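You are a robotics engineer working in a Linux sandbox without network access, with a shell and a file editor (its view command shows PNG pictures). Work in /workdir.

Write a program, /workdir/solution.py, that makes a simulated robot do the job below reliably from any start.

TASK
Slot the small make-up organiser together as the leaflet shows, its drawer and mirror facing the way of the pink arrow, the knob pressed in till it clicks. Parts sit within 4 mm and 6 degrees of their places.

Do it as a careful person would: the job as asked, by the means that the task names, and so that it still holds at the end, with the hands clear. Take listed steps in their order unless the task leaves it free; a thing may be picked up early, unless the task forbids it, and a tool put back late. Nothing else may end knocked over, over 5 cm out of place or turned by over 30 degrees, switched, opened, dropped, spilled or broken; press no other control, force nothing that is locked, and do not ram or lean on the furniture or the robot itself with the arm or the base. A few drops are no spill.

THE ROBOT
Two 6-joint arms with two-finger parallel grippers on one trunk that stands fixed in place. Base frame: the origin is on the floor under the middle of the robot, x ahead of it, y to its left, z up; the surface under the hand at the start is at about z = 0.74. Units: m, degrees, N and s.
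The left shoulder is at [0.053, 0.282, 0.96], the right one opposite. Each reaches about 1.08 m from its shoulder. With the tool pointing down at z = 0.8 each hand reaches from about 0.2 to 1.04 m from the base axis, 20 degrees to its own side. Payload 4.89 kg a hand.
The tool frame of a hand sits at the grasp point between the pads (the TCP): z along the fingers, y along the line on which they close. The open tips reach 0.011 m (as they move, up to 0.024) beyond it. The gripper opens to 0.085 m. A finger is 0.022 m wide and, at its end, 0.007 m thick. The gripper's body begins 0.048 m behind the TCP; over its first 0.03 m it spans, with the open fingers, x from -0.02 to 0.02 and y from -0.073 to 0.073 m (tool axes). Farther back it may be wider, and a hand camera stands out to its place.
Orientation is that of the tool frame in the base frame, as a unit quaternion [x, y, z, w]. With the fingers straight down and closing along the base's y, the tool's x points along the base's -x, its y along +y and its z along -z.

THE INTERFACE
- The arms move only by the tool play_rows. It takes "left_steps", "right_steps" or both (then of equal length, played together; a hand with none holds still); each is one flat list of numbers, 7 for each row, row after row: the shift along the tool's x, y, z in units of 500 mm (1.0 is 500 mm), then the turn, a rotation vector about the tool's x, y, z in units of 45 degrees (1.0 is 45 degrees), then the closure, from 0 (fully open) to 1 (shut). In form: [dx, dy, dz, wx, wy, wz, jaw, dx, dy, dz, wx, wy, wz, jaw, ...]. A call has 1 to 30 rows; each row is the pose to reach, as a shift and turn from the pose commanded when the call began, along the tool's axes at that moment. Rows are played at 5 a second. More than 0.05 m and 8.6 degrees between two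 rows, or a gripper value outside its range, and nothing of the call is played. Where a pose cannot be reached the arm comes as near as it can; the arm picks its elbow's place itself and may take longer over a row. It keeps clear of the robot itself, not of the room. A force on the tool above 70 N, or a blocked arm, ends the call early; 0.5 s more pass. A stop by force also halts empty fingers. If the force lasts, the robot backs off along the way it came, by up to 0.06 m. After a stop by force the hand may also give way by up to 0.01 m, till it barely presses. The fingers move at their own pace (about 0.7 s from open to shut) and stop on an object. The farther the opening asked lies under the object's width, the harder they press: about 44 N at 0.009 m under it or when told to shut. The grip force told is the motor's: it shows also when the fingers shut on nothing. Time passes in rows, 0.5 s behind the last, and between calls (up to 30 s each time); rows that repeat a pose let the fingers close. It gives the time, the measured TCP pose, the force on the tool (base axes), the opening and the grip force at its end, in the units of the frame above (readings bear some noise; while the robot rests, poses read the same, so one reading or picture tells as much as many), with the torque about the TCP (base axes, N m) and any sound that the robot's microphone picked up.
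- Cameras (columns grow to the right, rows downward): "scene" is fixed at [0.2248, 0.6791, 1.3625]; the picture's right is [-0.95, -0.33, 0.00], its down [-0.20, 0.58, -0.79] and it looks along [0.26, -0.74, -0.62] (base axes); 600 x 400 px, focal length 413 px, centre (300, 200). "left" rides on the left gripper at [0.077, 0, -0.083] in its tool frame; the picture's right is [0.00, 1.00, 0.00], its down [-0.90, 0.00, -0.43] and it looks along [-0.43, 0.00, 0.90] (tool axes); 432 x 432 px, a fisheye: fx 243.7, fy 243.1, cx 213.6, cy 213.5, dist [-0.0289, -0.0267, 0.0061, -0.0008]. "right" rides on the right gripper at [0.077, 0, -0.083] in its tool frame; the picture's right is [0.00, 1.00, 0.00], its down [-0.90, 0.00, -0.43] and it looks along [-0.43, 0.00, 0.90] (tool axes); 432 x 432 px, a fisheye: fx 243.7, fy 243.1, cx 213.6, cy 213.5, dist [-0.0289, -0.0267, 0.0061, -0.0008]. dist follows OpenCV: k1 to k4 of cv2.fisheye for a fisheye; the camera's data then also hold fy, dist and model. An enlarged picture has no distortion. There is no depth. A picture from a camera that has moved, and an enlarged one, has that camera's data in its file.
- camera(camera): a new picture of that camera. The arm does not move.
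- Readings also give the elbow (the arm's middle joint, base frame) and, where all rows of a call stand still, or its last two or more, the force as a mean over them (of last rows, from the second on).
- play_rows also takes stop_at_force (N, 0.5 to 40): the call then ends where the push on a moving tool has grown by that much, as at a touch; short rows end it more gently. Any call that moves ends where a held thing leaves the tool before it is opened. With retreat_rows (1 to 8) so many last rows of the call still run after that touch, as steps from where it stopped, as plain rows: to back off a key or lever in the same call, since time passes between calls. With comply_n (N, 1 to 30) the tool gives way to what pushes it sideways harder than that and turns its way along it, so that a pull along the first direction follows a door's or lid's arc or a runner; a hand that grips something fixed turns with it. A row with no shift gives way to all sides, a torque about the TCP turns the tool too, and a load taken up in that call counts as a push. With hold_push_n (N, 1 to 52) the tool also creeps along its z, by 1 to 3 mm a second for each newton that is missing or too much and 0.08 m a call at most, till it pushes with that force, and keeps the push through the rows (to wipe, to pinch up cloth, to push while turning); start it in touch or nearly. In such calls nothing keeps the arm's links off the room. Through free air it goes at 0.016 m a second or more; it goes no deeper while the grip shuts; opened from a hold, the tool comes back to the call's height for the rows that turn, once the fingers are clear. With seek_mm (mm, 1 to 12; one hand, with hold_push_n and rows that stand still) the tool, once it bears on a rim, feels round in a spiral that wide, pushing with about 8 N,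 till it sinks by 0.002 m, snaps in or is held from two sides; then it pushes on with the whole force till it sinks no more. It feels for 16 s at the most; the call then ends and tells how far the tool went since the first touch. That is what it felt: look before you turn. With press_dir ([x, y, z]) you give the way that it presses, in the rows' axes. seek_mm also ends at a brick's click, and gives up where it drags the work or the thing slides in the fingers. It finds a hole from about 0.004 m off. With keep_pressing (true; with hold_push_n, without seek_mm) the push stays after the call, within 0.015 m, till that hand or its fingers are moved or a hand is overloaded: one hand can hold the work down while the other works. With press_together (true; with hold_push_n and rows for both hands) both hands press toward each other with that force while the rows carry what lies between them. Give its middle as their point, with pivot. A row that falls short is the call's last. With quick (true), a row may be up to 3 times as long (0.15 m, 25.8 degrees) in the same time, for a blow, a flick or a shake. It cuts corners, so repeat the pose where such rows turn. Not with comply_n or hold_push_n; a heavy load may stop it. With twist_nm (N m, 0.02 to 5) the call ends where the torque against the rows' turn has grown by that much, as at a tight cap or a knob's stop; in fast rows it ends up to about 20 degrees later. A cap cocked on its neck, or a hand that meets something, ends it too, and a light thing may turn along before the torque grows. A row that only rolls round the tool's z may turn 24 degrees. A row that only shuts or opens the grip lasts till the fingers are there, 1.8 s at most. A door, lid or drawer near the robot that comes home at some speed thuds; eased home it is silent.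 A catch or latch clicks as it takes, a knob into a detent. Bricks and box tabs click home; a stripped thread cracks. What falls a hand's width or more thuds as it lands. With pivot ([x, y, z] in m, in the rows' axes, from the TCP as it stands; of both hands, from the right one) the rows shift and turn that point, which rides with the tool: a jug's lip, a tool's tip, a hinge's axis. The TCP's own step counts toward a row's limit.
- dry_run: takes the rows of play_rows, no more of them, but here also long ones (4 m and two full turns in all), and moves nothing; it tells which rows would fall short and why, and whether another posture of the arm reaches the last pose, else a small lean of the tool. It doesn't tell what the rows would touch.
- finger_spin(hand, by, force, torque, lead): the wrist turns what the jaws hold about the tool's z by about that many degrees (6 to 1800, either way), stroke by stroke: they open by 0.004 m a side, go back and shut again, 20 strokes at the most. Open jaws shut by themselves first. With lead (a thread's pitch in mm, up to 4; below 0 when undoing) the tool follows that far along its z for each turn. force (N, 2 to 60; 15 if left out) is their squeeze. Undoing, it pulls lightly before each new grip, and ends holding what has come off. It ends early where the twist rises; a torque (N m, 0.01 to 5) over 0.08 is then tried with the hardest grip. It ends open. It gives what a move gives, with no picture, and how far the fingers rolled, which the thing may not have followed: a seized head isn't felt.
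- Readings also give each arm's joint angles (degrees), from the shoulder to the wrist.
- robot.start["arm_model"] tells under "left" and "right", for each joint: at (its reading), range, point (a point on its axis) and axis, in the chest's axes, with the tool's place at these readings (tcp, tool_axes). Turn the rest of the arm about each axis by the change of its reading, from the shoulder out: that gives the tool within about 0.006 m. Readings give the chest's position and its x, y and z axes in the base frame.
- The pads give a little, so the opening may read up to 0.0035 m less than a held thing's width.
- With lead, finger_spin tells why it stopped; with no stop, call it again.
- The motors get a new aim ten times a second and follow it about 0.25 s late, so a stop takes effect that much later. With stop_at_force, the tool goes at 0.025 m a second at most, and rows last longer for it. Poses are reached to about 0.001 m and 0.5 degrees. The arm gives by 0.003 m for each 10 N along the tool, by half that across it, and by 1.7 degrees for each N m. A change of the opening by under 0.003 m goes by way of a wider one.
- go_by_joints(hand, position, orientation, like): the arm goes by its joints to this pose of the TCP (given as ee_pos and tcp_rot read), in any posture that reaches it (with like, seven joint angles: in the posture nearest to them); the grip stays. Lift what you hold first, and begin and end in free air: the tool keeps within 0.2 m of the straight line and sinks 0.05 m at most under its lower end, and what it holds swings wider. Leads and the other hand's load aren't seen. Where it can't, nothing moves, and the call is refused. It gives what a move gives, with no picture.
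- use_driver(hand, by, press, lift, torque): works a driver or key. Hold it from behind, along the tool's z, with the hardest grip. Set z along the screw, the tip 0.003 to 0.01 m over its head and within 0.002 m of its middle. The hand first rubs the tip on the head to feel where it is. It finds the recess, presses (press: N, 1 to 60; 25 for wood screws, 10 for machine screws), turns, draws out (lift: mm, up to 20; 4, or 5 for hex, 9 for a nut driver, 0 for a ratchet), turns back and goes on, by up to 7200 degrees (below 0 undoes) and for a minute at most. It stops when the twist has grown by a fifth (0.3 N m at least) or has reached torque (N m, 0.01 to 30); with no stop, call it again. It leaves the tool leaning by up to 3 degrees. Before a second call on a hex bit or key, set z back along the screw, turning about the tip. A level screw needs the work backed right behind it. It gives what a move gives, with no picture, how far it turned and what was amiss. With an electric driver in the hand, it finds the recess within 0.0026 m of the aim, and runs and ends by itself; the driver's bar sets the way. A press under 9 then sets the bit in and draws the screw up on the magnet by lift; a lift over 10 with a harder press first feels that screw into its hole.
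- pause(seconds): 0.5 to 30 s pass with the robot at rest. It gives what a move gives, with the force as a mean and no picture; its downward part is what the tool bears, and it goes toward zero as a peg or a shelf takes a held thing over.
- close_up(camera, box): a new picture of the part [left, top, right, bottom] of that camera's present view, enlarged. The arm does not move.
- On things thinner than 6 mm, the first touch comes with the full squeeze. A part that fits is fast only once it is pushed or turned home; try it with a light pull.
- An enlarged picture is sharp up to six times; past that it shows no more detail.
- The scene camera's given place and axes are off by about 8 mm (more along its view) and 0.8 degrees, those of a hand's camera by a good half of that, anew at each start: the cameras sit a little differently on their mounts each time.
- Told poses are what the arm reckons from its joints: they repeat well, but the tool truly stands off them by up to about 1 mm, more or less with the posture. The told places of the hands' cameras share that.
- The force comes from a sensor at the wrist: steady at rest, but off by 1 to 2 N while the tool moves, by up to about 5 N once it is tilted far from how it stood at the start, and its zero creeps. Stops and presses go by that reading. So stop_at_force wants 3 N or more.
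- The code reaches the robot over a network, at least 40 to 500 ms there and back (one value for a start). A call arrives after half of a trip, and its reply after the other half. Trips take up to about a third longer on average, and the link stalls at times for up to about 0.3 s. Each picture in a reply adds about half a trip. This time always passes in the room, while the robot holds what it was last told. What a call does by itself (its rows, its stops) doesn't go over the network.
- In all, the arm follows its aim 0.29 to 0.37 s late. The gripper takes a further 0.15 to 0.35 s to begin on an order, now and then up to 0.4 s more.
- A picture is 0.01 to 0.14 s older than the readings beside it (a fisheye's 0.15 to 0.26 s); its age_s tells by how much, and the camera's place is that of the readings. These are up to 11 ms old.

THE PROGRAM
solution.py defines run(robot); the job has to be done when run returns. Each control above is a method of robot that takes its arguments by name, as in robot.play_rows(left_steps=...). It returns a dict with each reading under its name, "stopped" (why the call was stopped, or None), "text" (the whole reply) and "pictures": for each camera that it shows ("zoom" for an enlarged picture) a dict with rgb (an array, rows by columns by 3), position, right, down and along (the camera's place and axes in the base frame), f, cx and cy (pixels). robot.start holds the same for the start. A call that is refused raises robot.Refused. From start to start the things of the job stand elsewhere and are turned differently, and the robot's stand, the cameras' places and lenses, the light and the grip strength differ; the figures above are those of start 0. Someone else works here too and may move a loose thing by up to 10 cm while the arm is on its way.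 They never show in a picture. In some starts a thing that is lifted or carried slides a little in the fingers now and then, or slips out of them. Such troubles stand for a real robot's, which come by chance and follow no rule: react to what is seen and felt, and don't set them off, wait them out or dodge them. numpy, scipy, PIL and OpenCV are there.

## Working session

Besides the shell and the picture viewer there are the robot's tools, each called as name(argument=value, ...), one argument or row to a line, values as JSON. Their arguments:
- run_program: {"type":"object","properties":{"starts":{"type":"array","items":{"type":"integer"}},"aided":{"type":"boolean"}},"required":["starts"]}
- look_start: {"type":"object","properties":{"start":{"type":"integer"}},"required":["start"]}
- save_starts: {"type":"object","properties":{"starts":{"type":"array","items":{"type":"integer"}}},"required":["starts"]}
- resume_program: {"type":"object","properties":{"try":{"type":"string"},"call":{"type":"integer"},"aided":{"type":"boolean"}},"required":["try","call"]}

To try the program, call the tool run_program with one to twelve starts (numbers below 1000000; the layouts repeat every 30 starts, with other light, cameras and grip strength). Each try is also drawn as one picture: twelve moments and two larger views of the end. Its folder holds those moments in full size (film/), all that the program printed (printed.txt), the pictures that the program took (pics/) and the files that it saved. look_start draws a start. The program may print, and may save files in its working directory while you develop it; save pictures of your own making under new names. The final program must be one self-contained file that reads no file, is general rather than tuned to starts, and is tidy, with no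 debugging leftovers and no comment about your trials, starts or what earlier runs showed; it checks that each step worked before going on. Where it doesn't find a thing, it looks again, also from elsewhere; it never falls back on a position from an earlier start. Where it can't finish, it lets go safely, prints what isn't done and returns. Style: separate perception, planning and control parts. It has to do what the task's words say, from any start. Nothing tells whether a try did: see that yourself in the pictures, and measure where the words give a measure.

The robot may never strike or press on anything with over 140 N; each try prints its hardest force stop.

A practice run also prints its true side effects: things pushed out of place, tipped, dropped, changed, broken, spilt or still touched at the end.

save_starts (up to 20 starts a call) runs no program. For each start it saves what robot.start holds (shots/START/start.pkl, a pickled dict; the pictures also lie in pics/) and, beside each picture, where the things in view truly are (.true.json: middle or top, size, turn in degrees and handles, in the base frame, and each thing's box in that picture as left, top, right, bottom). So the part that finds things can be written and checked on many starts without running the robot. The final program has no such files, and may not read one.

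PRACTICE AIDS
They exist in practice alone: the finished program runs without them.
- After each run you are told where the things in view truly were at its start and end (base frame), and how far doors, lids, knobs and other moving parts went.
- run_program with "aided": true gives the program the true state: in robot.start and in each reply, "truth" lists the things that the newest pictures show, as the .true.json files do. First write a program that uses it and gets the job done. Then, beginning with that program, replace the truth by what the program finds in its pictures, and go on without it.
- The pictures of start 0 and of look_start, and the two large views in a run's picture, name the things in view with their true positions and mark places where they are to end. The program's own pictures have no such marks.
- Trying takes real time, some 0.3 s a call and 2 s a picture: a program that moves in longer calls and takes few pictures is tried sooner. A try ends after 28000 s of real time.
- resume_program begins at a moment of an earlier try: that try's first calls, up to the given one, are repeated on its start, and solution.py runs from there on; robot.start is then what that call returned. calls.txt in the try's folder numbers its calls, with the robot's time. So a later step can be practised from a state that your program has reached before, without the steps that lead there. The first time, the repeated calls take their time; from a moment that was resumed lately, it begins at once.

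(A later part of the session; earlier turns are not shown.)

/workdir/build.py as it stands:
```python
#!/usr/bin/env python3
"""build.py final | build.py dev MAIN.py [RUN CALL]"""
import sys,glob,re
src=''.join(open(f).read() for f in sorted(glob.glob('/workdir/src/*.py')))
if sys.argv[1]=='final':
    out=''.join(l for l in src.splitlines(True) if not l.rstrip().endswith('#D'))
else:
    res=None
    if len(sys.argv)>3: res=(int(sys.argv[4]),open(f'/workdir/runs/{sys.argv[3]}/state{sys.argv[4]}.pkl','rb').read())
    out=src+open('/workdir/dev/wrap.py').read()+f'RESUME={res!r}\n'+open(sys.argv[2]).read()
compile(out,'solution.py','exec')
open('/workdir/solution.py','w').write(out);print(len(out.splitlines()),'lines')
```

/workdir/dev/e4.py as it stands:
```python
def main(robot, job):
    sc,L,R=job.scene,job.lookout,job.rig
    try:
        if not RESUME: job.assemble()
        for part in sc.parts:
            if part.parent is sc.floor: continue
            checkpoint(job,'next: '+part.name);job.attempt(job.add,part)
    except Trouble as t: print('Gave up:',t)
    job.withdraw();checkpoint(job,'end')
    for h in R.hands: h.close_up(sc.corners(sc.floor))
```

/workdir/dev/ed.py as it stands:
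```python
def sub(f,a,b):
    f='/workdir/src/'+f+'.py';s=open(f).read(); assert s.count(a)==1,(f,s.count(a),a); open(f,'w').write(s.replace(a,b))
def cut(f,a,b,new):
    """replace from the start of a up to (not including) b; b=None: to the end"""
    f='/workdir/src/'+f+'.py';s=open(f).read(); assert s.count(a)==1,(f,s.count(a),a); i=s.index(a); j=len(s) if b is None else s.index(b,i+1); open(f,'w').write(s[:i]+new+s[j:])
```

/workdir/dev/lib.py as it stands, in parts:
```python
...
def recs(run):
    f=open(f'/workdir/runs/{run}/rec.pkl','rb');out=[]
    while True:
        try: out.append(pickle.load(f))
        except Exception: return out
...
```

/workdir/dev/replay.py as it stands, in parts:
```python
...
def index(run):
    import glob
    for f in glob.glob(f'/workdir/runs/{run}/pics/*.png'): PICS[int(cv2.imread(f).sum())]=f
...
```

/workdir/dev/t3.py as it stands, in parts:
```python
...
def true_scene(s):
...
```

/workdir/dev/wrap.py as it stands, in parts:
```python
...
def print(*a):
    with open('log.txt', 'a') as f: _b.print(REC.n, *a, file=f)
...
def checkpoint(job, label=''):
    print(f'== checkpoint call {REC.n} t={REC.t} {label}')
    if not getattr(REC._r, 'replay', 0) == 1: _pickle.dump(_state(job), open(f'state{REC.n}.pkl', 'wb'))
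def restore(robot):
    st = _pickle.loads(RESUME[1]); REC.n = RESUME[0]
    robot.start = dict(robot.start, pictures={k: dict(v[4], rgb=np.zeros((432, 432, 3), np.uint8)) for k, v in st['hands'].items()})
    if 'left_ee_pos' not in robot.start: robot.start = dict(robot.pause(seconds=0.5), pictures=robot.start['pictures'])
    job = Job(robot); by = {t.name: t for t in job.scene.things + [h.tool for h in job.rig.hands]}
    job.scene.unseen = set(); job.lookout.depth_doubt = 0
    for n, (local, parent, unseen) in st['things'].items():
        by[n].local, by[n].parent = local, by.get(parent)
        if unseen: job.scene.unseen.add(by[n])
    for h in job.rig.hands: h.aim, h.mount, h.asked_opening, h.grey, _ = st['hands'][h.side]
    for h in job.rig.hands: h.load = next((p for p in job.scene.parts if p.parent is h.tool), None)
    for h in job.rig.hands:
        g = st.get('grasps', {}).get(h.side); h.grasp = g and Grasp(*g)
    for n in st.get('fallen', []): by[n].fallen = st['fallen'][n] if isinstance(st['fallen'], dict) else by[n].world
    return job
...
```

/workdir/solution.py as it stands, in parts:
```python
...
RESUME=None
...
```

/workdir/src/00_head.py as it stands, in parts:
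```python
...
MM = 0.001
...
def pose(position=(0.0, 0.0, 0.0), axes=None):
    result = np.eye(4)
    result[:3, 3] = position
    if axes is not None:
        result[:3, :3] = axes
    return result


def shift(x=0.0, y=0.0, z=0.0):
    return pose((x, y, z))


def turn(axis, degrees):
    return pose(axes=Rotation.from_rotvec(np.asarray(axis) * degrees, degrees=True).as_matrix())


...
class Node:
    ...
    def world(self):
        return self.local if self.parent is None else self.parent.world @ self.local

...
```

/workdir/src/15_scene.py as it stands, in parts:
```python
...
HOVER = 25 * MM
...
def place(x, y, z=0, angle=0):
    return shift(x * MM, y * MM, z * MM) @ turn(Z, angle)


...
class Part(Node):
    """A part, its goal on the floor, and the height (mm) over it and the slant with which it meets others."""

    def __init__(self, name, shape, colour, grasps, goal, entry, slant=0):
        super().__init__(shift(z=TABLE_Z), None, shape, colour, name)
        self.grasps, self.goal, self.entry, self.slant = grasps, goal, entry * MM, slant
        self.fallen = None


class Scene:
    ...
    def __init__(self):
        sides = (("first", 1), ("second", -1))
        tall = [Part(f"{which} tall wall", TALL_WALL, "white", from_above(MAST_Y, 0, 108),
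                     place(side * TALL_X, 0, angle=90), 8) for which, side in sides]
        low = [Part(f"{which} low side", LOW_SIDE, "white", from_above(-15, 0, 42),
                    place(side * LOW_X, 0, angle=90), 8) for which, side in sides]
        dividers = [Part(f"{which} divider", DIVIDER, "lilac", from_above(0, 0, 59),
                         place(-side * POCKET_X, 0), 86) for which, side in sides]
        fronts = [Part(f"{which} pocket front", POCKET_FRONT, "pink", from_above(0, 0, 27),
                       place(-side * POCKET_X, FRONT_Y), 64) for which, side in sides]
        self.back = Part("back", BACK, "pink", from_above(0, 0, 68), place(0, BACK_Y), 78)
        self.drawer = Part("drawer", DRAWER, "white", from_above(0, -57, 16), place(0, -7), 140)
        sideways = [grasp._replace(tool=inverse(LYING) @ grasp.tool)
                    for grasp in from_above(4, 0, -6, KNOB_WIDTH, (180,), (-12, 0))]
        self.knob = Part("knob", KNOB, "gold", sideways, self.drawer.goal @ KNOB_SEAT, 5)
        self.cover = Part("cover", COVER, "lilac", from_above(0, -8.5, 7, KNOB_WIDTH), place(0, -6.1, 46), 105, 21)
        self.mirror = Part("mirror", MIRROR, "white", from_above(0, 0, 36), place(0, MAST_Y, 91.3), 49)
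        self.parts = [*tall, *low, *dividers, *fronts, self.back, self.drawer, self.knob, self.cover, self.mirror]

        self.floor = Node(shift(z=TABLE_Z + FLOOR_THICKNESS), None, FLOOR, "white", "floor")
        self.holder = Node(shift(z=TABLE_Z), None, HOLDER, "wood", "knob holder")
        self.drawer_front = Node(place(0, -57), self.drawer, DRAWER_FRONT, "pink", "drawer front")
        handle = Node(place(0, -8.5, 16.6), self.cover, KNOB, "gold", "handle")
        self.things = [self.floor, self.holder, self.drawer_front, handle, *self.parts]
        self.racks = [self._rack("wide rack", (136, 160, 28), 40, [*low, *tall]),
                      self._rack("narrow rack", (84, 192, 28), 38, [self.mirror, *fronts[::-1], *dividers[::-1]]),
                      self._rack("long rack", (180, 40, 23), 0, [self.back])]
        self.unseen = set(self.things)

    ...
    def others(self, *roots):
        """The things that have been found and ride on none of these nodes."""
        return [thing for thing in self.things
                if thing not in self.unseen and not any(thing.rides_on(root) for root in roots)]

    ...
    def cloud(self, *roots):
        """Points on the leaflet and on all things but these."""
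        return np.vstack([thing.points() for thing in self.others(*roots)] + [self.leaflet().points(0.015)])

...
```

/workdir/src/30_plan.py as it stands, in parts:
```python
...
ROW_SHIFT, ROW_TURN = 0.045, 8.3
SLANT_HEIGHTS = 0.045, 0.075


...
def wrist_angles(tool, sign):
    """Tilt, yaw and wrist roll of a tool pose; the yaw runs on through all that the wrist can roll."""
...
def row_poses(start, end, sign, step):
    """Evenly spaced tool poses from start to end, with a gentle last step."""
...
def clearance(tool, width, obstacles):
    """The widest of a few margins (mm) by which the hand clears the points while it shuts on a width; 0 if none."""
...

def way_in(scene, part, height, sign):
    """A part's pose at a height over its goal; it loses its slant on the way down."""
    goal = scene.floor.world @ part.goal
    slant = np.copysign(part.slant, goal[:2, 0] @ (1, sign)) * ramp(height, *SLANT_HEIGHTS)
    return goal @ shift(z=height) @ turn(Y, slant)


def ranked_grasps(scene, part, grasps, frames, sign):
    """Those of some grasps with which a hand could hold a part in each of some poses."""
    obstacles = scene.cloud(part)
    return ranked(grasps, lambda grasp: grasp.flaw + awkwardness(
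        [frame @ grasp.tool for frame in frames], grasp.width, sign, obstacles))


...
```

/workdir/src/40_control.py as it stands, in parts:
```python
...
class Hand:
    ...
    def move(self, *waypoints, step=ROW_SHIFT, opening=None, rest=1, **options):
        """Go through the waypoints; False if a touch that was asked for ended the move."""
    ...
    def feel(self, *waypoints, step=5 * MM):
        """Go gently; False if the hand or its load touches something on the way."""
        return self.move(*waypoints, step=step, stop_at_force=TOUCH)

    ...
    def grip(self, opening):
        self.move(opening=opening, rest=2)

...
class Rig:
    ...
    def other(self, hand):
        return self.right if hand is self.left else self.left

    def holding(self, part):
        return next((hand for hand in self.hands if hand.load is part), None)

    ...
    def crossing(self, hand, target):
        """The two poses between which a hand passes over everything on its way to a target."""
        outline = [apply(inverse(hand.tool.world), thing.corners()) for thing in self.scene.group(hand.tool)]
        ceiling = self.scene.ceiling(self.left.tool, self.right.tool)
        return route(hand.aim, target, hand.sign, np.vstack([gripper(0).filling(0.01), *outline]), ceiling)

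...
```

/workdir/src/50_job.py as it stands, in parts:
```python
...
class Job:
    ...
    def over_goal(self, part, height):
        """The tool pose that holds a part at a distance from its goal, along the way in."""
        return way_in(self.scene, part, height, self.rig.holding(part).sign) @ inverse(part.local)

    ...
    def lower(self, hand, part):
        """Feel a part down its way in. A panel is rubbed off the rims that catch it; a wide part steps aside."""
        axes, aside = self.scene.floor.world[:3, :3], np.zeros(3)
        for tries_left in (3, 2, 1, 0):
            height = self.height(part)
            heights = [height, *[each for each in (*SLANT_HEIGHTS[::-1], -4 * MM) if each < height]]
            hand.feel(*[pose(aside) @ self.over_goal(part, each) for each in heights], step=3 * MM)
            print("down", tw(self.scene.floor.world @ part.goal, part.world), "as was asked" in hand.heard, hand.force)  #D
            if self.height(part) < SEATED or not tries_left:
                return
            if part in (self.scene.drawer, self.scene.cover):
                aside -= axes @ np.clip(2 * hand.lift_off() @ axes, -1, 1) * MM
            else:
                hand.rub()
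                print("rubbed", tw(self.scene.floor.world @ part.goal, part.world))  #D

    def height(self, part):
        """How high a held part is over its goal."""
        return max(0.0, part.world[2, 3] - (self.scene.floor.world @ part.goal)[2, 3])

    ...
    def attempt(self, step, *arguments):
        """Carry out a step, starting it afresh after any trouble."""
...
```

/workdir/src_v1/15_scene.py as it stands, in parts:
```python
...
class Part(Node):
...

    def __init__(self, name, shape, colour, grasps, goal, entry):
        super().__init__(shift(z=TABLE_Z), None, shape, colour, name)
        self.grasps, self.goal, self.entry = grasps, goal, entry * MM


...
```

```bash
cd /workdir && grep -n "ramp\|slant" src/*.py | cut -c1-170; python3 - <<'EOF'
exec(open('dev/ed.py').read())
cut('30_plan','def way_in(','def ranked_grasps','''def way_in(scene, part, height, sign):
    """A part's pose at a height over its goal. The cover goes in at a slant, one edge after the other."""
    goal = scene.floor.world @ part.goal
    if part is not scene.cover:
        return goal @ shift(z=height)
    slant, ahead = (np.interp(height, COVER_HEIGHTS, values) for values in (COVER_SLANTS, COVER_SHIFTS))
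    return goal @ shift(0, -ahead, height) @ turn(Y, np.copysign(slant, goal[:2, 0] @ (1, sign)))


''')
sub('30_plan','SLANT_HEIGHTS = 0.045, 0.075\n','''COVER_HEIGHTS = np.array([0, 15, 40, 55, 75]) * MM
COVER_SHIFTS = np.array([0, 0, 0, 1.5, 1.5]) * MM
COVER_SLANTS = 0, 12, 12, 15, 21
''')
sub('50_job','(*SLANT_HEIGHTS[::-1], -4 * MM)','(*COVER_HEIGHTS[::-1], -4 * MM)')
sub('15_scene','place(0, -6.1, 46), 105, 21)','place(0, -5.5, 46), 105)')
sub('15_scene','"""A part, its goal on the floor, and the height (mm) over it and the slant with which it meets others."""','"""A part, its goal on the floor, and the height (mm) over the goal at which it meets other parts."""')
sub('15_scene','goal, entry, slant=0):','goal, entry):')
sub('15_scene','self.grasps, self.goal, self.entry, self.slant = grasps, goal, entry * MM, slant','self.grasps, self.goal, self.entry = grasps, goal, entry * MM')
EOF
cat > dev/t8.py <<'EOF'
exec(open('/workdir/dev/t3.py').read().split("if __name__=='__main__':\n  for")[0])
for s in (0,4,9):
    sc=true_scene(s)
    for p in sc.parts[:-2]: p.parent,p.local=sc.floor,p.goal
    c=sc.cover;ob=sc.cloud(c)
    for sg in (1,-1):
      for g in c.grasps[:2]:
        print(s,sg,[clearance(way_in(sc,c,h*MM,sg)@g.tool,g.width,ob) for h in (0,3,6,10,15,20,30,40,55,75)],[round(wrist_angles(way_in(sc,c,h*MM,sg)@g.tool,sg)[2]) for h in (0,75)])
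EOF
OMP_NUM_THREADS=1 python3 dev/t8.py; python3 build.py dev dev/e4.py 018_start9 416
```

```text
src/00_head.py:146:            slant = cross2(chord, self.sides) + 1e-18
src/00_head.py:147:            on_chord, on_side = cross2(offset, self.sides) / slant, cross2(offset, chord) / slant
src/15_scene.py:27:    """A part, its goal on the floor, and the height (mm) over it and the slant with which it meets others."""
src/15_scene.py:29:    def __init__(self, name, shape, colour, grasps, goal, entry, slant=0):
src/15_scene.py:31:        self.grasps, self.goal, self.entry, self.slant = grasps, goal, entry * MM, slant
src/25_search.py:11:def ramp(values, low, high):
src/25_search.py:34:    maps = {"white": ramp(value, 1.2, 1.9) * ramp(saturation, 0.25, 0.15)}
src/25_search.py:37:        maps[name] = (ramp(off, 1.3 * spread, 0.7 * spread) * ramp(saturation, 0.7 * least, 1.3 * least)
src/25_search.py:38:                      * ramp(value, 0.2, 0.35))
src/30_plan.py:67:def viewpoint(mount, target, distance, yaw, lean=0.0, slant=15.0):
src/30_plan.py:68:    """The tool pose from which the camera sees a target at some slant from the fingers' direction.
src/30_plan.py:73:    seen_at = mount[:3, 3] + distance * apply(turn(Y, -slant), Z)
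src/30_plan.py:129:    """A part's pose at a height over its goal; it loses its slant on the way down."""
src/30_plan.py:131:    slant = np.copysign(part.slant, goal[:2, 0] @ (1, sign)) * ramp(height, *SLANT_HEIGHTS)
src/30_plan.py:132:    return goal @ shift(z=height) @ turn(Y, slant)
src/45_lookout.py:76:            self.rig.go_to_any(hand, [viewpoint(hand.mount, floor.world[:3, 3], 0.3, yaw * hand.sign, 0, slant)
src/45_lookout.py:77:                                      for slant in (15, 5)])
0 1 [1, 4, 4, 4, 1, 4, 4, 8, 8, 8] [-55, -63]
0 1 [1, 1, 1, 4, 1, 4, 4, 8, 8, 8] [125, 117]
0 -1 [1, 1, 1, 4, 1, 4, 4, 8, 8, 8] [-130, -121]
0 -1 [1, 4, 4, 4, 1, 4, 4, 8, 8, 8] [50, 59]
4 1 [1, 1, 1, 4, 1, 4, 4, 8, 8, 8] [36, 28]
4 1 [1, 4, 4, 4, 1, 4, 4, 8, 8, 8] [-144, -152]
4 -1 [1, 1, 1, 4, 1, 4, 4, 8, 8, 8] [-44, -35]
4 -1 [1, 4, 4, 4, 1, 4, 4, 8, 8, 8] [136, 145]
9 1 [1, 4, 4, 4, 1, 4, 4, 8, 8, 8] [-48, -55]
9 1 [1, 1, 1, 4, 1, 4, 4, 8, 8, 8] [132, 125]
9 -1 [1, 1, 1, 4, 1, 4, 4, 8, 8, 8] [-122, -113]
9 -1 [1, 4, 4, 4, 1, 4, 4, 8, 8, 8] [58, 67]
2236 lines
```

```bash
cd /workdir && python3 - <<'EOF'
exec(open('dev/ed.py').read())
sub('50_job','''            height = self.height(part)
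            heights = [height, *[each for each in (*COVER_HEIGHTS[::-1], -4 * MM) if each < height]]
            hand.feel(*[pose(aside) @ self.over_goal(part, each) for each in heights], step=3 * MM)
''','''            heights = np.arange(self.height(part), -7 * MM, -3 * MM)
            hand.feel(*[pose(aside) @ self.over_goal(part, each) for each in heights])
''')
s=open('build.py').read()
s=s.replace("""    if len(sys.argv)>3: res=(int(sys.argv[4]),open(f'/workdir/runs/{sys.argv[3]}/state{sys.argv[4]}.pkl','rb').read())
""","""    if len(sys.argv)>3: res=[(int(a.split(':')[1]),open('/workdir/runs/%s/state%s.pkl'%tuple(a.split(':')),'rb').read()) for a in sys.argv[3:]]
""").replace('[RUN CALL]','[RUN:CALL ...]')
open('build.py','w').write(s)
s=open('dev/wrap.py').read()
a="""    st = _pickle.loads(RESUME[1]); REC.n = RESUME[0]
    robot.start = dict(robot.start, pictures={k: dict(v[4], rgb=np.zeros((432, 432, 3), np.uint8)) for k, v in st['hands'].items()})
    if 'left_ee_pos' not in robot.start: robot.start = dict(robot.pause(seconds=0.5), pictures=robot.start['pictures'])
"""
b="""    if 'left_ee_pos' not in robot.start: robot.start = robot.pause(seconds=0.5)
    n, st = min([(n, _pickle.loads(b)) for n, b in RESUME], key=lambda c: sum(np.linalg.norm(v[0][:3, 3] - robot.start[k + '_ee_pos']) for k, v in c[1]['hands'].items())); REC.n += n
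    robot.start = dict(robot.start, pictures={k: dict(v[4], rgb=np.zeros((432, 432, 3), np.uint8)) for k, v in st['hands'].items()})
"""
assert a in s; open('dev/wrap.py','w').write(s.replace(a,b))
EOF
cat > dev/e8.py <<'EOF'
def main(robot, job):
    part=next(p for p in job.scene.parts if p.parent is not job.scene.floor)
    checkpoint(job,'next: '+part.name);job.attempt(job.add,part);checkpoint(job,'end')
EOF
python3 build.py dev dev/e8.py 018_start9:416 019_start1:370 019_start8:378 019_start10:367 018_start12:310
```

```text
2228 lines
```

resume_program(
  try="018_start9",
  call=416,
)

```text
start 9: the program ran to its end; ended at 892 s after 31 calls; force stops 0; side effects: none; picture: runs/020_start9/film.png
truly, at the start (base frame, m): white organiser floor middle [0.413, -0.011, 0.745], turned -86.0 degrees; low white side middle [0.507, 0.233, 0.789], turned -97.0 degrees; low white side middle [0.547, 0.229, 0.789], turned -97.0 degrees; tall white wall middle [0.586, 0.224, 0.82], turned -97.0 degrees; tall white wall middle [0.626, 0.219, 0.82], turned -97.0 degrees; pink pocket front middle [0.439, -0.209, 0.778], turned -94.0 degrees; lilac divider middle [0.515, -0.214, 0.789], turned -94.0 degrees; pink pocket front middle [0.477, -0.212, 0.778], turned -94.0 degrees; lilac divider middle [0.553, -0.217, 0.789], turned -94.0 degrees; long pink back middle [0.571, -0.012, 0.794], turned -85.0 degrees; small organiser drawer middle [0.284, -0.225, 0.762], turned -83.0 degrees; lilac drawer cover middle [0.367, 0.197, 0.752], turned 87.0 degrees; cat-ear mirror middle [0.402, -0.206, 0.779], turned -94.0 degrees; gold drawer knob middle [0.322, -0.005, 0.752], turned -170.0 degrees; wide panel rack middle [0.567, 0.226, 0.754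], turned -97.0 degrees; leaflet middle [0.768, -0.023, 0.873], turned -90.0 degrees
truly, at the end (base frame, m): white organiser floor middle [0.42, -0.012, 0.745], turned -87.0 degrees; low white side middle [0.427, -0.119, 0.785], turned 3.0 degrees; low white side middle [0.414, 0.096, 0.785], turned 3.0 degrees; tall white wall middle [0.423, -0.054, 0.816], turned 3.0 degrees; tall white wall middle [0.418, 0.031, 0.816], turned 3.0 degrees; pink pocket front middle [0.371, -0.09, 0.774], turned -87.0 degrees; lilac divider middle [0.425, -0.087, 0.785], turned -87.0 degrees; pink pocket front middle [0.362, 0.06, 0.774], turned -87.0 degrees; lilac divider middle [0.416, 0.063, 0.785], turned -86.0 degrees; long pink back middle [0.477, -0.008, 0.798], turned 93.0 degrees; small organiser drawer middle [0.415, -0.011, 0.772], turned -87.0 degrees; lilac drawer cover middle [0.415, -0.012, 0.808], turned -87.0 degrees; cat-ear mirror middle [0.402, -0.206, 0.779], turned -94.0 degrees; gold drawer knob middle [0.349, -0.015, 0.772], turned -87.0 degrees; knob holder middle [0.276, -0.075, 0.746], turned -90.0 degrees; long panel rack middle [0.571, -0.012, 0.752], turned -85.0 degrees
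```

resume_program(
  try="019_start10",
  call=367,
)

```text
start 10: the program ran to its end; ended at 763 s after 30 calls; force stops 0; side effects: none; picture: runs/021_start10/film.png
truly, at the start (base frame, m): white organiser floor middle [0.427, -0.015, 0.745], turned -95.0 degrees; low white side middle [0.422, 0.213, 0.789], turned -81.0 degrees; low white side middle [0.461, 0.219, 0.789], turned -81.0 degrees; tall white wall middle [0.501, 0.226, 0.82], turned -81.0 degrees; tall white wall middle [0.54, 0.232, 0.82], turned -81.0 degrees; pink pocket front middle [0.461, -0.212, 0.778], turned -85.0 degrees; lilac divider middle [0.537, -0.205, 0.789], turned -85.0 degrees; pink pocket front middle [0.499, -0.209, 0.778], turned -85.0 degrees; lilac divider middle [0.575, -0.202, 0.789], turned -85.0 degrees; long pink back middle [0.574, -0.019, 0.794], turned -95.0 degrees; small organiser drawer middle [0.291, -0.209, 0.762], turned -89.0 degrees; lilac drawer cover middle [0.316, 0.245, 0.752], turned -177.0 degrees; cat-ear mirror middle [0.423, -0.215, 0.779], turned -85.0 degrees; gold drawer knob middle [0.284, -0.276, 0.751], turned 103.0 degrees; wide panel rack middle [0.481, 0.222, 0.754], turned -81.0 degrees; narrow panel rack middle [0.499, -0.209, 0.754], turned -85.0 degrees
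truly, at the end (base frame, m): white organiser floor middle [0.435, -0.014, 0.745], turned -95.0 degrees; low white side middle [0.426, -0.121, 0.785], turned -4.0 degrees; low white side middle [0.443, 0.093, 0.785], turned -4.0 degrees; tall white wall middle [0.431, -0.057, 0.816], turned -4.0 degrees; tall white wall middle [0.438, 0.028, 0.816], turned -4.0 degrees; pink pocket front middle [0.375, -0.085, 0.774], turned -95.0 degrees; lilac divider middle [0.429, -0.089, 0.785], turned -95.0 degrees; pink pocket front middle [0.387, 0.065, 0.774], turned -95.0 degrees; lilac divider middle [0.44, 0.061, 0.785], turned -95.0 degrees; long pink back middle [0.492, -0.019, 0.798], turned -94.0 degrees; small organiser drawer middle [0.43, -0.014, 0.772], turned -95.0 degrees; lilac drawer cover middle [0.429, -0.014, 0.808], turned -94.0 degrees; cat-ear mirror middle [0.425, -0.215, 0.779], turned -85.0 degrees; gold drawer knob middle [0.364, -0.008, 0.772], turned 86.0 degrees; long panel rack middle [0.574, -0.019, 0.752], turned -95.0 degrees; knob holder middle [0.276, -0.075, 0.746], turned -90.0 degrees
```

```bash
cd /workdir; ls runs | tail -3; for d in runs/020* runs/021*; do echo "# $d"; grep -v " rub \[\|dry" $d/log.txt | cut -c1-150; done
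```

```text
020_start9
021_start10
knobs_012.pkl
# runs/020_start9
416 == checkpoint call 416 t=821.2 next: cover
422 track cover 0.75 [0.27 0.21 0.27]
425 between 0.84 0.75 53
426 grip left 0.0 0.0149 [ 1.5 -0.3  1.2] [-0.25 -0.38 -0.23  0.25  0.07 -0.23]
434    fits [0.8, 0.79] [0.85, 0.45] [0.27 0.38]
434 measure floor [-0.48  5.03 -0.75  0.18] part [-0.02  0.12  1.84  0.    0.16 -5.17] miss [ -0.83  -7.01 132.38   0.58 -21.08  -5.46]
438    fits [0.82, 0.79] [0.81, 0.64] [-0.01  0.02]
438 measure floor [0.54 0.15 0.13 0.08] part [-0.04  0.06  0.03 -0.    0.11 -0.05] miss [ -0.48  -1.91 131.85  -0.18 -20.72  -0.12]
441 down [ 0.64  0.6   0.76  0.1  -0.26 -0.03] True [0.7 0.1 1.3]
444    fits [0.8, 0.79] [0.82, 0.86] [0.13 0.13]
444 measure floor [ 0.3   0.04  0.86 -0.19] part [ 0.07  0.05  0.54  0.02  0.1  -0.18] miss [ 0.46  0.53  0.43  0.21 -0.1  -0.03]
447 == checkpoint call 447 t=891.5 end
447 == end call 447 t=891.5 real 81 cpu 12
# runs/021_start10
367 == checkpoint call 367 t=699.4 next: cover
373 track cover 0.71 [-1.45 -0.7   0.05]
376 between 0.46 0.61 23
377 grip left 0.0 0.0149 [0.3 0.2 1.1] [ 0.3   0.19 -0.43 -0.   -0.    0.28]
384    fits [0.81, 0.81] [0.9, 0.5] [0.26 0.  ]
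384 measure floor [-0.06  4.42 -0.54 -0.  ] part [ 0.46  0.07  0.53 -0.03  0.2   0.28] miss [ -0.18  -6.22 131.42  -0.03 -20.84   0.26]
388    fits [0.82, 0.82] [0.9, 0.62] [0.22 0.13]
388 measure floor [ 0.05 -0.07  0.12  0.1 ] part [-0.04 -0.01 -0.03  0.02  0.01 -0.01] miss [ -0.41  -0.95 131.15  -0.03 -20.83   0.15]
391 down [ 0.51  0.77 -1.01  0.22 -0.19 -0.17] True [0.3 0.5 1.1]
394    fits [0.73, 0.76] [0.72, 0.9] [-0.24  0.19]
394 measure floor [-0.02  0.74  0.49  0.22] part [-0.66 -0.11  1.47 -0.02  0.36  0.78] miss [-0.21 -0.13 -0.04  0.27  0.1   0.39]
397 == checkpoint call 397 t=763.1 end
397 == end call 397 t=763.1 real 116 cpu 13
```

```bash
cd /workdir && cat dev/drops.py; tail -5 dev/e7.py; python3 - <<'EOF'
exec(open('/workdir/dev/lib.py').read())
for run,n0,side in (('018_start1',123,'left'),('018_start13',112,'left'),('018_start10',267,'right'),('018_start8',208,'right')):
    R=recs(run);print(run)
    for n in range(n0-5,n0+2):
        r=R[n][2]
        if R[n][0]=='play_rows' and f'{side}_steps' in R[n][1]: print(' ',n,r['t'],len(R[n][1][f'{side}_steps'])//7,r[f'{side}_ee_pos'],r[f'{side}_opening'],r[f'{side}_grasp_force'],(r.get('stopped') or '')[:60])
EOF
```

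```text
FLOORS={3: [0.415, -0.005], 5: [0.432, -0.003], 6: [0.41, -0.019], 7: [0.414, -0.121], 8: [0.456, 0.101], 10: [0.427, -0.015], 11: [0.399, -0.066], 12: [0.465, 0.045]}
_slot,_lower,_todo=Job.slot_in,Job.lower,{}
def slot_in(job,part):
    sc,R=job.scene,job.rig
    if not _todo:
        s=min(FLOORS,key=lambda k:np.linalg.norm(np.array(FLOORS[k])-sc.floor.world[:2,3]));_todo.update(drops=list(PLAN.get(s,[])),rng=np.random.default_rng(s+SEED),off=set());print('layout',s)
    k=sc.parts.index(part)
    if k in _todo['drops']:
        _todo['drops'].remove(k);hand=R.holding(part)
        up,over=R.crossing(hand,job.over_goal(part,part.entry+HOVER))
        path=row_poses(up,over,hand.sign,.02);hand.move(up,path[int(_todo['rng'].uniform(0.1,1)*len(path))],rest=0)
        hand.grip(hand.opening+.01);print('== DROPPED',part.name);hand.grip(0)
    return _slot(job,part)
def lower(job,hand,part):
    if OFF and part not in _todo['off']:
        _todo['off'].add(part);a=_todo['rng'].uniform(0,6.28);o=shift(OFF*np.cos(a),OFF*np.sin(a));job.scene.floor.local=job.scene.floor.local@o;print('offset',o[:2,3]*1e3)
        hand.move(job.over_goal(part,job.progress(part)[0]-3*MM))
    return _lower(job,hand,part)
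Job.slot_in,Job.lower=slot_in,lower
        _todo['off'].add(part);a=_todo['rng'].uniform(0,6.28);o=shift(OFF*np.cos(a),OFF*np.sin(a));job.scene.floor.local=job.scene.floor.local@o;print('offset',o[:2,3]*1e3)
        hand.move(job.over_goal(part,job.progress(part)[0]-3*MM))
    return _lower(job,hand,part)
Job.slot_in,Job.lower=slot_in,lower
PLAN={3:[0,2,11],5:[1,9,4],6:[2,8,6],7:[3,12,11]};SEED=0;OFF=.0009
018_start1
  118 247.6 21 [0.5516, 0.1864, 0.8859] 0.0172 0.0 
  120 250.2 3 [0.5516, 0.1864, 0.8861] 0.0048 37.0 
  121 252.1 4 [0.5516, 0.186, 0.9261] 0.0048 37.0 
  123 257.2 19 [0.4447, 0.0194, 1.0566] 0.0 29.4 
  124 258.3 3 [0.4447, 0.0195, 1.0565] 0.0 28.8 stopped in row 1 (left hand): the held thing left the tool; 
018_start13
  107 195.6 21 [0.6278, 0.2828, 0.886] 0.0176 0.1 
  109 197.5 3 [0.6278, 0.2827, 0.886] 0.0049 27.2 
  110 199.1 4 [0.6277, 0.2825, 0.9257] 0.0049 26.4 
  112 201.4 17 [0.5955, 0.2269, 1.0546] 0.0 23.4 stopped in row 9 (left hand): the held thing left the tool; 
  113 202.8 3 [0.5957, 0.2269, 1.0555] 0.0 23.8 
018_start10
  262 487.8 21 [0.4623, -0.2118, 0.8055] 0.0168 0.0 
  264 490.0 3 [0.4622, -0.212, 0.8044] 0.005 21.1 
  265 491.6 4 [0.4617, -0.2121, 0.845] 0.005 21.1 
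  267 494.0 10 [0.4271, -0.1643, 0.9748] 0.0 18.7 stopped in row 8 (right hand): the held thing left the tool;
  268 495.4 3 [0.4278, -0.1651, 0.9746] 0.0 18.4 
018_start8
  204 424.9 5 [0.6137, -0.0977, 0.9373] 0.0168 0.1 
  205 430.3 22 [0.6135, -0.0977, 0.8369] 0.0168 0.1 
  207 432.8 3 [0.6135, -0.0977, 0.8368] 0.0047 40.2 
  208 434.6 4 [0.613, -0.0975, 0.8775] 0.0 34.6 
  209 435.6 3 [0.613, -0.0975, 0.8773] 0.0 34.7 stopped in row 1 (right hand): the held thing left the tool;
```

```bash
cd /workdir && cat > dev/drops.py <<'EOF'
_slot,_press,_todo=Job.slot_in,Job.press_in,{}
def maybe_drop(job,part):
    sc,R=job.scene,job.rig
    if not _todo:
        rng=np.random.default_rng(int(sc.racks[0].world[0,3]*1e6)+SEED);_todo.update(drops=list(rng.choice(POOL,NDROPS,replace=False)),rng=rng);print('drops',_todo['drops'])
    k=sc.parts.index(part)
    if k in _todo['drops']:
        _todo['drops'].remove(k);hand=R.holding(part)
        up,over=R.crossing(hand,job.over_goal(part,part.entry+HOVER))
        path=row_poses(up,over,hand.sign,.02);hand.move(up,path[int(_todo['rng'].uniform(0,1)*len(path))],rest=0)
        hand.grip(hand.opening+.01);print('== DROPPED',part.name);hand.grip(0)
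def slot_in(job,part): maybe_drop(job,part);return _slot(job,part)
def press_in(job,part): maybe_drop(job,part);return _press(job,part)
Job.slot_in,Job.press_in=slot_in,press_in
EOF
(cat dev/e4.py dev/drops.py; echo "SEED=0;NDROPS=3;POOL=list(range(13))") > dev/e7.py; python3 build.py dev dev/e7.py; cp -r src src_v3
```

```text
2250 lines
```

run_program(
  starts=[14,16,17,18,19,21,23,24],
)

```text
start 14: the program ran to its end; ended at 1856 s after 617 calls; force stops 0; side effects: none; picture: runs/022_start14/film.png
truly, at the start (base frame, m): white organiser floor middle [0.401, -0.006, 0.745], turned -86.0 degrees; low white side middle [0.425, 0.204, 0.789], turned -83.0 degrees; low white side middle [0.465, 0.209, 0.789], turned -83.0 degrees; tall white wall middle [0.505, 0.214, 0.82], turned -83.0 degrees; tall white wall middle [0.545, 0.218, 0.82], turned -83.0 degrees; pink pocket front middle [0.434, -0.21, 0.778], turned -89.0 degrees; lilac divider middle [0.51, -0.209, 0.789], turned -89.0 degrees; pink pocket front middle [0.472, -0.209, 0.778], turned -89.0 degrees; lilac divider middle [0.548, -0.208, 0.789], turned -89.0 degrees; long pink back middle [0.518, -0.021, 0.794], turned -89.0 degrees; small organiser drawer middle [0.291, -0.21, 0.762], turned -90.0 degrees; lilac drawer cover middle [0.312, 0.222, 0.752], turned -25.0 degrees; cat-ear mirror middle [0.396, -0.21, 0.779], turned -89.0 degrees; gold drawer knob middle [0.273, -0.009, 0.751], turned 170.0 degrees; pink eyeshadow pan middle [0.594, -0.518, 0.747], turned -93.0 degrees; grey eyeshadow pan middle [0.528, -0.518, 0.747], turned -97.0 degrees
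truly, at the end (base frame, m): white organiser floor middle [0.4, -0.006, 0.745], turned -86.0 degrees; low white side middle [0.425, 0.204, 0.789], turned -83.0 degrees; low white side middle [0.465, 0.209, 0.789], turned -83.0 degrees; tall white wall middle [0.403, -0.048, 0.816], turned 4.0 degrees; tall white wall middle [0.599, 0.093, 0.742], turned -150.0 degrees; pink pocket front middle [0.434, -0.21, 0.778], turned -89.0 degrees; lilac divider middle [0.51, -0.209, 0.789], turned -89.0 degrees; pink pocket front middle [0.472, -0.209, 0.778], turned -89.0 degrees; lilac divider middle [0.548, -0.208, 0.789], turned -89.0 degrees; long pink back middle [0.518, -0.021, 0.794], turned -89.0 degrees; small organiser drawer middle [0.291, -0.21, 0.762], turned -90.0 degrees; lilac drawer cover middle [0.312, 0.222, 0.752], turned -25.0 degrees; cat-ear mirror middle [0.396, -0.21, 0.779], turned -89.0 degrees; gold drawer knob middle [0.265, -0.002, 0.747], turned 167.0 degrees; wide panel rack middle [0.485, 0.211, 0.754], turned -83.0 degrees; narrow panel rack middle [0.472, -0.209, 0.754], turned -89.0 degrees

start 16: the program ran to its end; ended at 1093 s after 534 calls; force stops 0; side effects: none; picture: runs/022_start16/film.png
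truly, at the start (base frame, m): white organiser floor middle [0.433, 0.048, 0.745], turned -85.0 degrees; low white side middle [0.387, 0.259, 0.789], turned -79.0 degrees; low white side middle [0.427, 0.267, 0.789], turned -79.0 degrees; tall white wall middle [0.466, 0.274, 0.82], turned -79.0 degrees; tall white wall middle [0.505, 0.282, 0.82], turned -79.0 degrees; pink pocket front middle [0.434, -0.146, 0.778], turned -92.0 degrees; lilac divider middle [0.51, -0.149, 0.789], turned -92.0 degrees; pink pocket front middle [0.472, -0.147, 0.778], turned -92.0 degrees; lilac divider middle [0.548, -0.15, 0.789], turned -92.0 degrees; long pink back middle [0.561, 0.04, 0.794], turned -90.0 degrees; small organiser drawer middle [0.285, -0.182, 0.762], turned -102.0 degrees; lilac drawer cover middle [0.275, 0.296, 0.752], turned 8.0 degrees; cat-ear mirror middle [0.396, -0.145, 0.779], turned -92.0 degrees; gold drawer knob middle [0.253, -0.098, 0.751], turned -123.0 degrees; narrow panel rack middle [0.472, -0.147, 0.754], turned -92.0 degrees; wide panel rack middle [0.446, 0.27, 0.754], turned -79.0 degrees
truly, at the end (base frame, m): white organiser floor middle [0.44, 0.048, 0.745], turned -86.0 degrees; low white side middle [0.447, -0.059, 0.785], turned 4.0 degrees; low white side middle [0.432, 0.155, 0.785], turned 4.0 degrees; tall white wall middle [0.443, 0.005, 0.816], turned 4.0 degrees; tall white wall middle [0.436, 0.091, 0.816], turned 4.0 degrees; pink pocket front middle [0.391, -0.031, 0.774], turned -86.0 degrees; lilac divider middle [0.445, -0.027, 0.785], turned -86.0 degrees; pink pocket front middle [0.38, 0.119, 0.774], turned 94.0 degrees; lilac divider middle [0.434, 0.123, 0.785], turned -86.0 degrees; long pink back middle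 [0.496, 0.052, 0.798], turned 94.0 degrees; small organiser drawer middle [0.434, 0.048, 0.772], turned -86.0 degrees; lilac drawer cover middle [0.434, 0.047, 0.808], turned -86.0 degrees; cat-ear mirror middle [0.458, 0.049, 0.874], turned -86.0 degrees; gold drawer knob middle [0.369, 0.043, 0.772], turned 94.0 degrees; narrow panel rack middle [0.472, -0.147, 0.754], turned -91.0 degrees; green muslin cloth middle [0.608, 0.469, 0.757], its own corners [[0.612, 0.567, 0.742], [0.675, 0.549, 0.741], [0.724, 0.417, 0.753], [0.516, 0.456, 0.744]], 31% lying open

start 17: the program ran to its end; ended at 693 s after 322 calls; force stops 0; side effects: none; picture: runs/022_start17/film.png
truly, at the start (base frame, m): white organiser floor middle [0.409, 0.003, 0.745], turned -100.0 degrees; low white side middle [0.47, 0.23, 0.789], turned -91.0 degrees; low white side middle [0.51, 0.229, 0.789], turned -91.0 degrees; tall white wall middle [0.55, 0.228, 0.82], turned -91.0 degrees; tall white wall middle [0.59, 0.227, 0.82], turned -91.0 degrees; pink pocket front middle [0.444, -0.22, 0.778], turned -99.0 degrees; lilac divider middle [0.52, -0.231, 0.789], turned -99.0 degrees; pink pocket front middle [0.482, -0.225, 0.778], turned -99.0 degrees; lilac divider middle [0.557, -0.237, 0.789], turned -99.0 degrees; long pink back middle [0.597, 0.002, 0.794], turned -105.0 degrees; small organiser drawer middle [0.297, -0.223, 0.762], turned -110.0 degrees; lilac drawer cover middle [0.361, 0.315, 0.752], turned 101.0 degrees; cat-ear mirror middle [0.407, -0.214, 0.779], turned -99.0 degrees; gold drawer knob middle [0.24, -0.132, 0.751], turned 170.0 degrees; wide panel rack middle [0.53, 0.229, 0.754], turned -91.0 degrees; leaflet middle [0.782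, 0.082, 0.873], turned -89.0 degrees
truly, at the end (base frame, m): white organiser floor middle [0.41, 0.002, 0.745], turned -100.0 degrees; low white side middle [0.392, -0.104, 0.785], turned -10.0 degrees; low white side middle [0.428, 0.111, 0.785], turned -10.0 degrees; tall white wall middle [0.402, -0.04, 0.816], turned -10.0 degrees; tall white wall middle [0.416, 0.039, 0.816], turned -10.0 degrees; pink pocket front middle [0.444, -0.22, 0.778], turned -99.0 degrees; lilac divider middle [0.52, -0.231, 0.789], turned -99.0 degrees; pink pocket front middle [0.482, -0.225, 0.778], turned -99.0 degrees; lilac divider middle [0.383, 0.207, 0.783], turned -100.0 degrees; long pink back middle [0.597, 0.002, 0.794], turned -105.0 degrees; small organiser drawer middle [0.297, -0.223, 0.762], turned -110.0 degrees; lilac drawer cover middle [0.361, 0.315, 0.752], turned 101.0 degrees; cat-ear mirror middle [0.407, -0.214, 0.779], turned -99.0 degrees; gold drawer knob middle [0.317, 0.191, 0.747], turned -174.0 degrees; wide panel rack middle [0.53, 0.229, 0.754], turned -91.0 degrees; narrow panel rack middle [0.482, -0.225, 0.754], turned -99.0 degrees

start 18: the program ran to its end; ended at 532 s after 498 calls; force stops 0; side effects: og post1 is still touched; picture: runs/022_start18/film.png
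truly, at the start (base frame, m): white organiser floor middle [0.451, 0.006, 0.745], turned -93.0 degrees; low white side middle [0.462, 0.223, 0.789], turned -91.0 degrees; low white side middle [0.502, 0.222, 0.789], turned -91.0 degrees; tall white wall middle [0.542, 0.222, 0.82], turned -91.0 degrees; tall white wall middle [0.582, 0.221, 0.82], turned -91.0 degrees; pink pocket front middle [0.521, -0.227, 0.778], turned -92.0 degrees; lilac divider middle [0.597, -0.229, 0.789], turned -92.0 degrees; pink pocket front middle [0.559, -0.228, 0.778], turned -92.0 degrees; lilac divider middle [0.635, -0.23, 0.789], turned -92.0 degrees; long pink back middle [0.571, -0.045, 0.794], turned -93.0 degrees; small organiser drawer middle [0.364, -0.24, 0.762], turned -90.0 degrees; lilac drawer cover middle [0.34, 0.319, 0.752], turned 5.0 degrees; cat-ear mirror middle [0.483, -0.226, 0.779], turned -92.0 degrees; gold drawer knob middle [0.514, -0.138, 0.751], turned 98.0 degrees; wide panel rack middle [0.522, 0.222, 0.754], turned -91.0 degrees; narrow panel rack middle [0.559, -0.228, 0.754], turned -92.0 degrees
truly, at the end (base frame, m): white organiser floor middle [0.451, 0.006, 0.745], turned -93.0 degrees; low white side middle [0.463, 0.223, 0.789], turned -91.0 degrees; low white side middle [0.503, 0.222, 0.789], turned -91.0 degrees; tall white wall middle [0.448, -0.042, 0.816], turned -3.0 degrees; tall white wall middle [0.387, 0.168, 0.822], turned -3.0 degrees; pink pocket front middle [0.521, -0.227, 0.778], turned -92.0 degrees; lilac divider middle [0.597, -0.229, 0.789], turned -92.0 degrees; pink pocket front middle [0.559, -0.228, 0.778], turned -92.0 degrees; lilac divider middle [0.635, -0.23, 0.789], turned -92.0 degrees; long pink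 back middle [0.571, -0.045, 0.794], turned -93.0 degrees; small organiser drawer middle [0.364, -0.24, 0.762], turned -90.0 degrees; lilac drawer cover middle [0.34, 0.319, 0.752], turned 5.0 degrees; cat-ear mirror middle [0.483, -0.226, 0.779], turned -92.0 degrees; gold drawer knob middle [0.338, 0.194, 0.747], turned 8.0 degrees; wide panel rack middle [0.523, 0.222, 0.754], turned -91.0 degrees; knob holder middle [0.326, -0.075, 0.746], turned -90.0 degrees

start 19: the program ran to its end; ended at 1014 s after 529 calls; force stops 0; side effects: none; picture: runs/022_start19/film.png
truly, at the start (base frame, m): white organiser floor middle [0.535, -0.026, 0.745], turned -89.0 degrees; low white side middle [0.541, 0.188, 0.789], turned -83.0 degrees; low white side middle [0.58, 0.193, 0.789], turned -83.0 degrees; tall white wall middle [0.62, 0.198, 0.82], turned -83.0 degrees; tall white wall middle [0.66, 0.203, 0.82], turned -83.0 degrees; pink pocket front middle [0.584, -0.27, 0.778], turned -81.0 degrees; lilac divider middle [0.659, -0.258, 0.789], turned -81.0 degrees; pink pocket front middle [0.622, -0.264, 0.778], turned -81.0 degrees; lilac divider middle [0.697, -0.252, 0.789], turned -81.0 degrees; long pink back middle [0.68, -0.034, 0.794], turned -86.0 degrees; small organiser drawer middle [0.43, -0.253, 0.762], turned -82.0 degrees; lilac drawer cover middle [0.409, 0.234, 0.752], turned 67.0 degrees; cat-ear mirror middle [0.546, -0.275, 0.779], turned -81.0 degrees; gold drawer knob middle [0.378, -0.043, 0.751], turned 30.0 degrees; wide panel rack middle [0.6, 0.195, 0.754], turned -83.0 degrees; narrow panel rack middle [0.622, -0.264, 0.754], turned -81.0 degrees
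truly, at the end (base frame, m): white organiser floor middle [0.542, -0.026, 0.745], turned -89.0 degrees; low white side middle [0.543, -0.133, 0.785], turned 1.0 degrees; low white side middle [0.54, 0.082, 0.785], turned 1.0 degrees; tall white wall middle [0.543, -0.068, 0.816], turned 1.0 degrees; tall white wall middle [0.541, 0.017, 0.816], turned 1.0 degrees; pink pocket front middle [0.489, -0.102, 0.774], turned -89.0 degrees; lilac divider middle [0.543, -0.101, 0.785], turned -89.0 degrees; pink pocket front middle [0.487, 0.049, 0.774], turned -89.0 degrees; lilac divider middle [0.541, 0.05, 0.785], turned -89.0 degrees; long pink back middle [0.599, -0.025, 0.798], turned -89.0 degrees; small organiser drawer middle [0.536, -0.026, 0.772], turned -89.0 degrees; lilac drawer cover middle [0.537, -0.025, 0.808], turned -89.0 degrees; cat-ear mirror middle [0.561, -0.025, 0.874], turned -89.0 degrees; gold drawer knob middle [0.47, -0.027, 0.772], turned -89.0 degrees; narrow panel rack middle [0.622, -0.264, 0.754], turned -82.0 degrees; green muslin cloth middle [0.708, 0.369, 0.757], its own corners [[0.712, 0.467, 0.742], [0.775, 0.449, 0.741], [0.824, 0.317, 0.753], [0.616, 0.356, 0.744]], 31% lying open

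start 21: the program ran to its end; ended at 1153 s after 537 calls; force stops 0; side effects: none; picture: runs/022_start21/film.png
truly, at the start (base frame, m): white organiser floor middle [0.402, -0.002, 0.745], turned -95.0 degrees; low white side middle [0.441, 0.252, 0.789], turned -110.0 degrees; low white side middle [0.479, 0.239, 0.789], turned -110.0 degrees; tall white wall middle [0.516, 0.225, 0.82], turned -110.0 degrees; tall white wall middle [0.554, 0.212, 0.82], turned -110.0 degrees; pink pocket front middle [0.466, -0.231, 0.778], turned -81.0 degrees; lilac divider middle [0.541, -0.219, 0.789], turned -81.0 degrees; pink pocket front middle [0.504, -0.225, 0.778], turned -81.0 degrees; lilac divider middle [0.579, -0.213, 0.789], turned -81.0 degrees; long pink back middle [0.551, 0.003, 0.794], turned -88.0 degrees; small organiser drawer middle [0.289, -0.225, 0.762], turned -103.0 degrees; lilac drawer cover middle [0.315, 0.318, 0.752], turned -172.0 degrees; cat-ear mirror middle [0.429, -0.237, 0.779], turned -81.0 degrees; gold drawer knob middle [0.504, -0.073, 0.751], turned 85.0 degrees; wide panel rack middle [0.497, 0.232, 0.754], turned -110.0 degrees; long panel rack middle [0.551, 0.003, 0.752], turned -88.0 degrees
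truly, at the end (base frame, m): white organiser floor middle [0.411, -0.001, 0.745], turned -95.0 degrees; low white side middle [0.402, -0.108, 0.785], turned -5.0 degrees; low white side middle [0.421, 0.106, 0.785], turned -5.0 degrees; tall white wall middle [0.408, -0.043, 0.816], turned -5.0 degrees; tall white wall middle [0.415, 0.041, 0.816], turned -5.0 degrees; pink pocket front middle [0.351, -0.071, 0.774], turned -95.0 degrees; lilac divider middle [0.404, -0.076, 0.785], turned 85.0 degrees; pink pocket front middle [0.364, 0.078, 0.774], turned -95.0 degrees; lilac divider middle [0.418, 0.074, 0.785], turned -95.0 degrees; long pink back middle [0.468, -0.006, 0.798], turned -95.0 degrees; small organiser drawer middle [0.406, 0.0, 0.772], turned -95.0 degrees; lilac drawer cover middle [0.406, -0.001, 0.808], turned -95.0 degrees; cat-ear mirror middle [0.431, -0.003, 0.874], turned -95.0 degrees; gold drawer knob middle [0.341, 0.006, 0.772], turned -95.0 degrees; wide panel rack middle [0.497, 0.232, 0.754], turned -110.0 degrees; narrow panel rack middle [0.505, -0.224, 0.754], turned -81.0 degrees

start 23: the program ran to its end; ended at 1496 s after 655 calls; force stops 0; side effects: none; picture: runs/022_start23/film.png
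truly, at the start (base frame, m): white organiser floor middle [0.465, -0.105, 0.745], turned -90.0 degrees; low white side middle [0.526, 0.107, 0.789], turned -93.0 degrees; low white side middle [0.566, 0.105, 0.789], turned -93.0 degrees; tall white wall middle [0.606, 0.102, 0.82], turned -93.0 degrees; tall white wall middle [0.646, 0.1, 0.82], turned -93.0 degrees; pink pocket front middle [0.542, -0.294, 0.778], turned -99.0 degrees; lilac divider middle [0.617, -0.307, 0.789], turned -99.0 degrees; pink pocket front middle [0.579, -0.301, 0.778], turned -99.0 degrees; lilac divider middle [0.654, -0.313, 0.789], turned -99.0 degrees; long pink back middle [0.605, -0.107, 0.794], turned -92.0 degrees; small organiser drawer middle [0.359, -0.299, 0.762], turned -96.0 degrees; lilac drawer cover middle [0.323, 0.017, 0.752], turned 10.0 degrees; cat-ear mirror middle [0.504, -0.288, 0.779], turned -99.0 degrees; gold drawer knob middle [0.349, -0.087, 0.751], turned -157.0 degrees; wide panel rack middle [0.586, 0.104, 0.754], turned -93.0 degrees; long panel rack middle [0.605, -0.107, 0.752], turned -92.0 degrees
truly, at the end (base frame, m): white organiser floor middle [0.473, -0.106, 0.745], turned -90.0 degrees; low white side middle [0.474, -0.214, 0.785], turned 1.0 degrees; low white side middle [0.472, 0.002, 0.785], turned 0.0 degrees; tall white wall middle [0.473, -0.149, 0.816], turned 1.0 degrees; tall white wall middle [0.472, -0.063, 0.816], turned 0.0 degrees; pink pocket front middle [0.419, -0.182, 0.774], turned -89.0 degrees; lilac divider middle [0.473, -0.181, 0.785], turned -90.0 degrees; pink pocket front middle [0.418, -0.031, 0.774], turned -89.0 degrees; lilac divider middle [0.472, -0.031, 0.785], turned -89.0 degrees; long pink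 back middle [0.53, -0.106, 0.798], turned 90.0 degrees; small organiser drawer middle [0.468, -0.107, 0.772], turned -89.0 degrees; lilac drawer cover middle [0.467, -0.106, 0.808], turned -90.0 degrees; cat-ear mirror middle [0.492, -0.106, 0.874], turned -89.0 degrees; gold drawer knob middle [0.402, -0.107, 0.772], turned 91.0 degrees; narrow panel rack middle [0.58, -0.301, 0.754], turned -99.0 degrees; wide panel rack middle [0.586, 0.104, 0.754], turned -93.0 degrees

start 24: the program ran to its end; ended at 368 s after 165 calls; force stops 0; side effects: none; picture: runs/022_start24/film.png
truly, at the start (base frame, m): white organiser floor middle [0.433, 0.006, 0.745], turned -88.0 degrees; low white side middle [0.405, 0.261, 0.789], turned -109.0 degrees; low white side middle [0.442, 0.248, 0.789], turned -109.0 degrees; tall white wall middle [0.48, 0.235, 0.82], turned -109.0 degrees; tall white wall middle [0.518, 0.222, 0.82], turned -109.0 degrees; pink pocket front middle [0.458, -0.191, 0.778], turned -92.0 degrees; lilac divider middle [0.534, -0.194, 0.789], turned -92.0 degrees; pink pocket front middle [0.496, -0.193, 0.778], turned -92.0 degrees; lilac divider middle [0.572, -0.195, 0.789], turned -92.0 degrees; long pink back middle [0.548, -0.005, 0.794], turned -90.0 degrees; small organiser drawer middle [0.286, -0.221, 0.762], turned -78.0 degrees; lilac drawer cover middle [0.29, 0.231, 0.752], turned 5.0 degrees; cat-ear mirror middle [0.42, -0.19, 0.779], turned -92.0 degrees; gold drawer knob middle [0.23, 0.008, 0.751], turned 125.0 degrees; narrow panel rack middle [0.496, -0.193, 0.754], turned -92.0 degrees; leaflet middle [0.733, -0.025, 0.873], turned -84.0 degrees
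truly, at the end (base frame, m): white organiser floor middle [0.433, 0.006, 0.745], turned -88.0 degrees; low white side middle [0.405, 0.261, 0.789], turned -109.0 degrees; low white side middle [0.443, 0.248, 0.789], turned -109.0 degrees; tall white wall middle [0.434, -0.037, 0.816], turned 2.0 degrees; tall white wall middle [0.534, 0.027, 0.803], turned 178.0 degrees; pink pocket front middle [0.458, -0.191, 0.778], turned -92.0 degrees; lilac divider middle [0.534, -0.194, 0.789], turned -92.0 degrees; pink pocket front middle [0.496, -0.193, 0.778], turned -92.0 degrees; lilac divider middle [0.572, -0.195, 0.789], turned -92.0 degrees; long pink back middle [0.55, -0.005, 0.794], turned -90.0 degrees; small organiser drawer middle [0.286, -0.221, 0.762], turned -78.0 degrees; lilac drawer cover middle [0.29, 0.231, 0.752], turned 5.0 degrees; cat-ear mirror middle [0.42, -0.19, 0.779], turned -92.0 degrees; gold drawer knob middle [0.272, 0.013, 0.747], turned 151.0 degrees; narrow panel rack middle [0.496, -0.193, 0.754], turned -92.0 degrees; leaflet middle [0.733, -0.025, 0.873], turned -84.0 degrees
```

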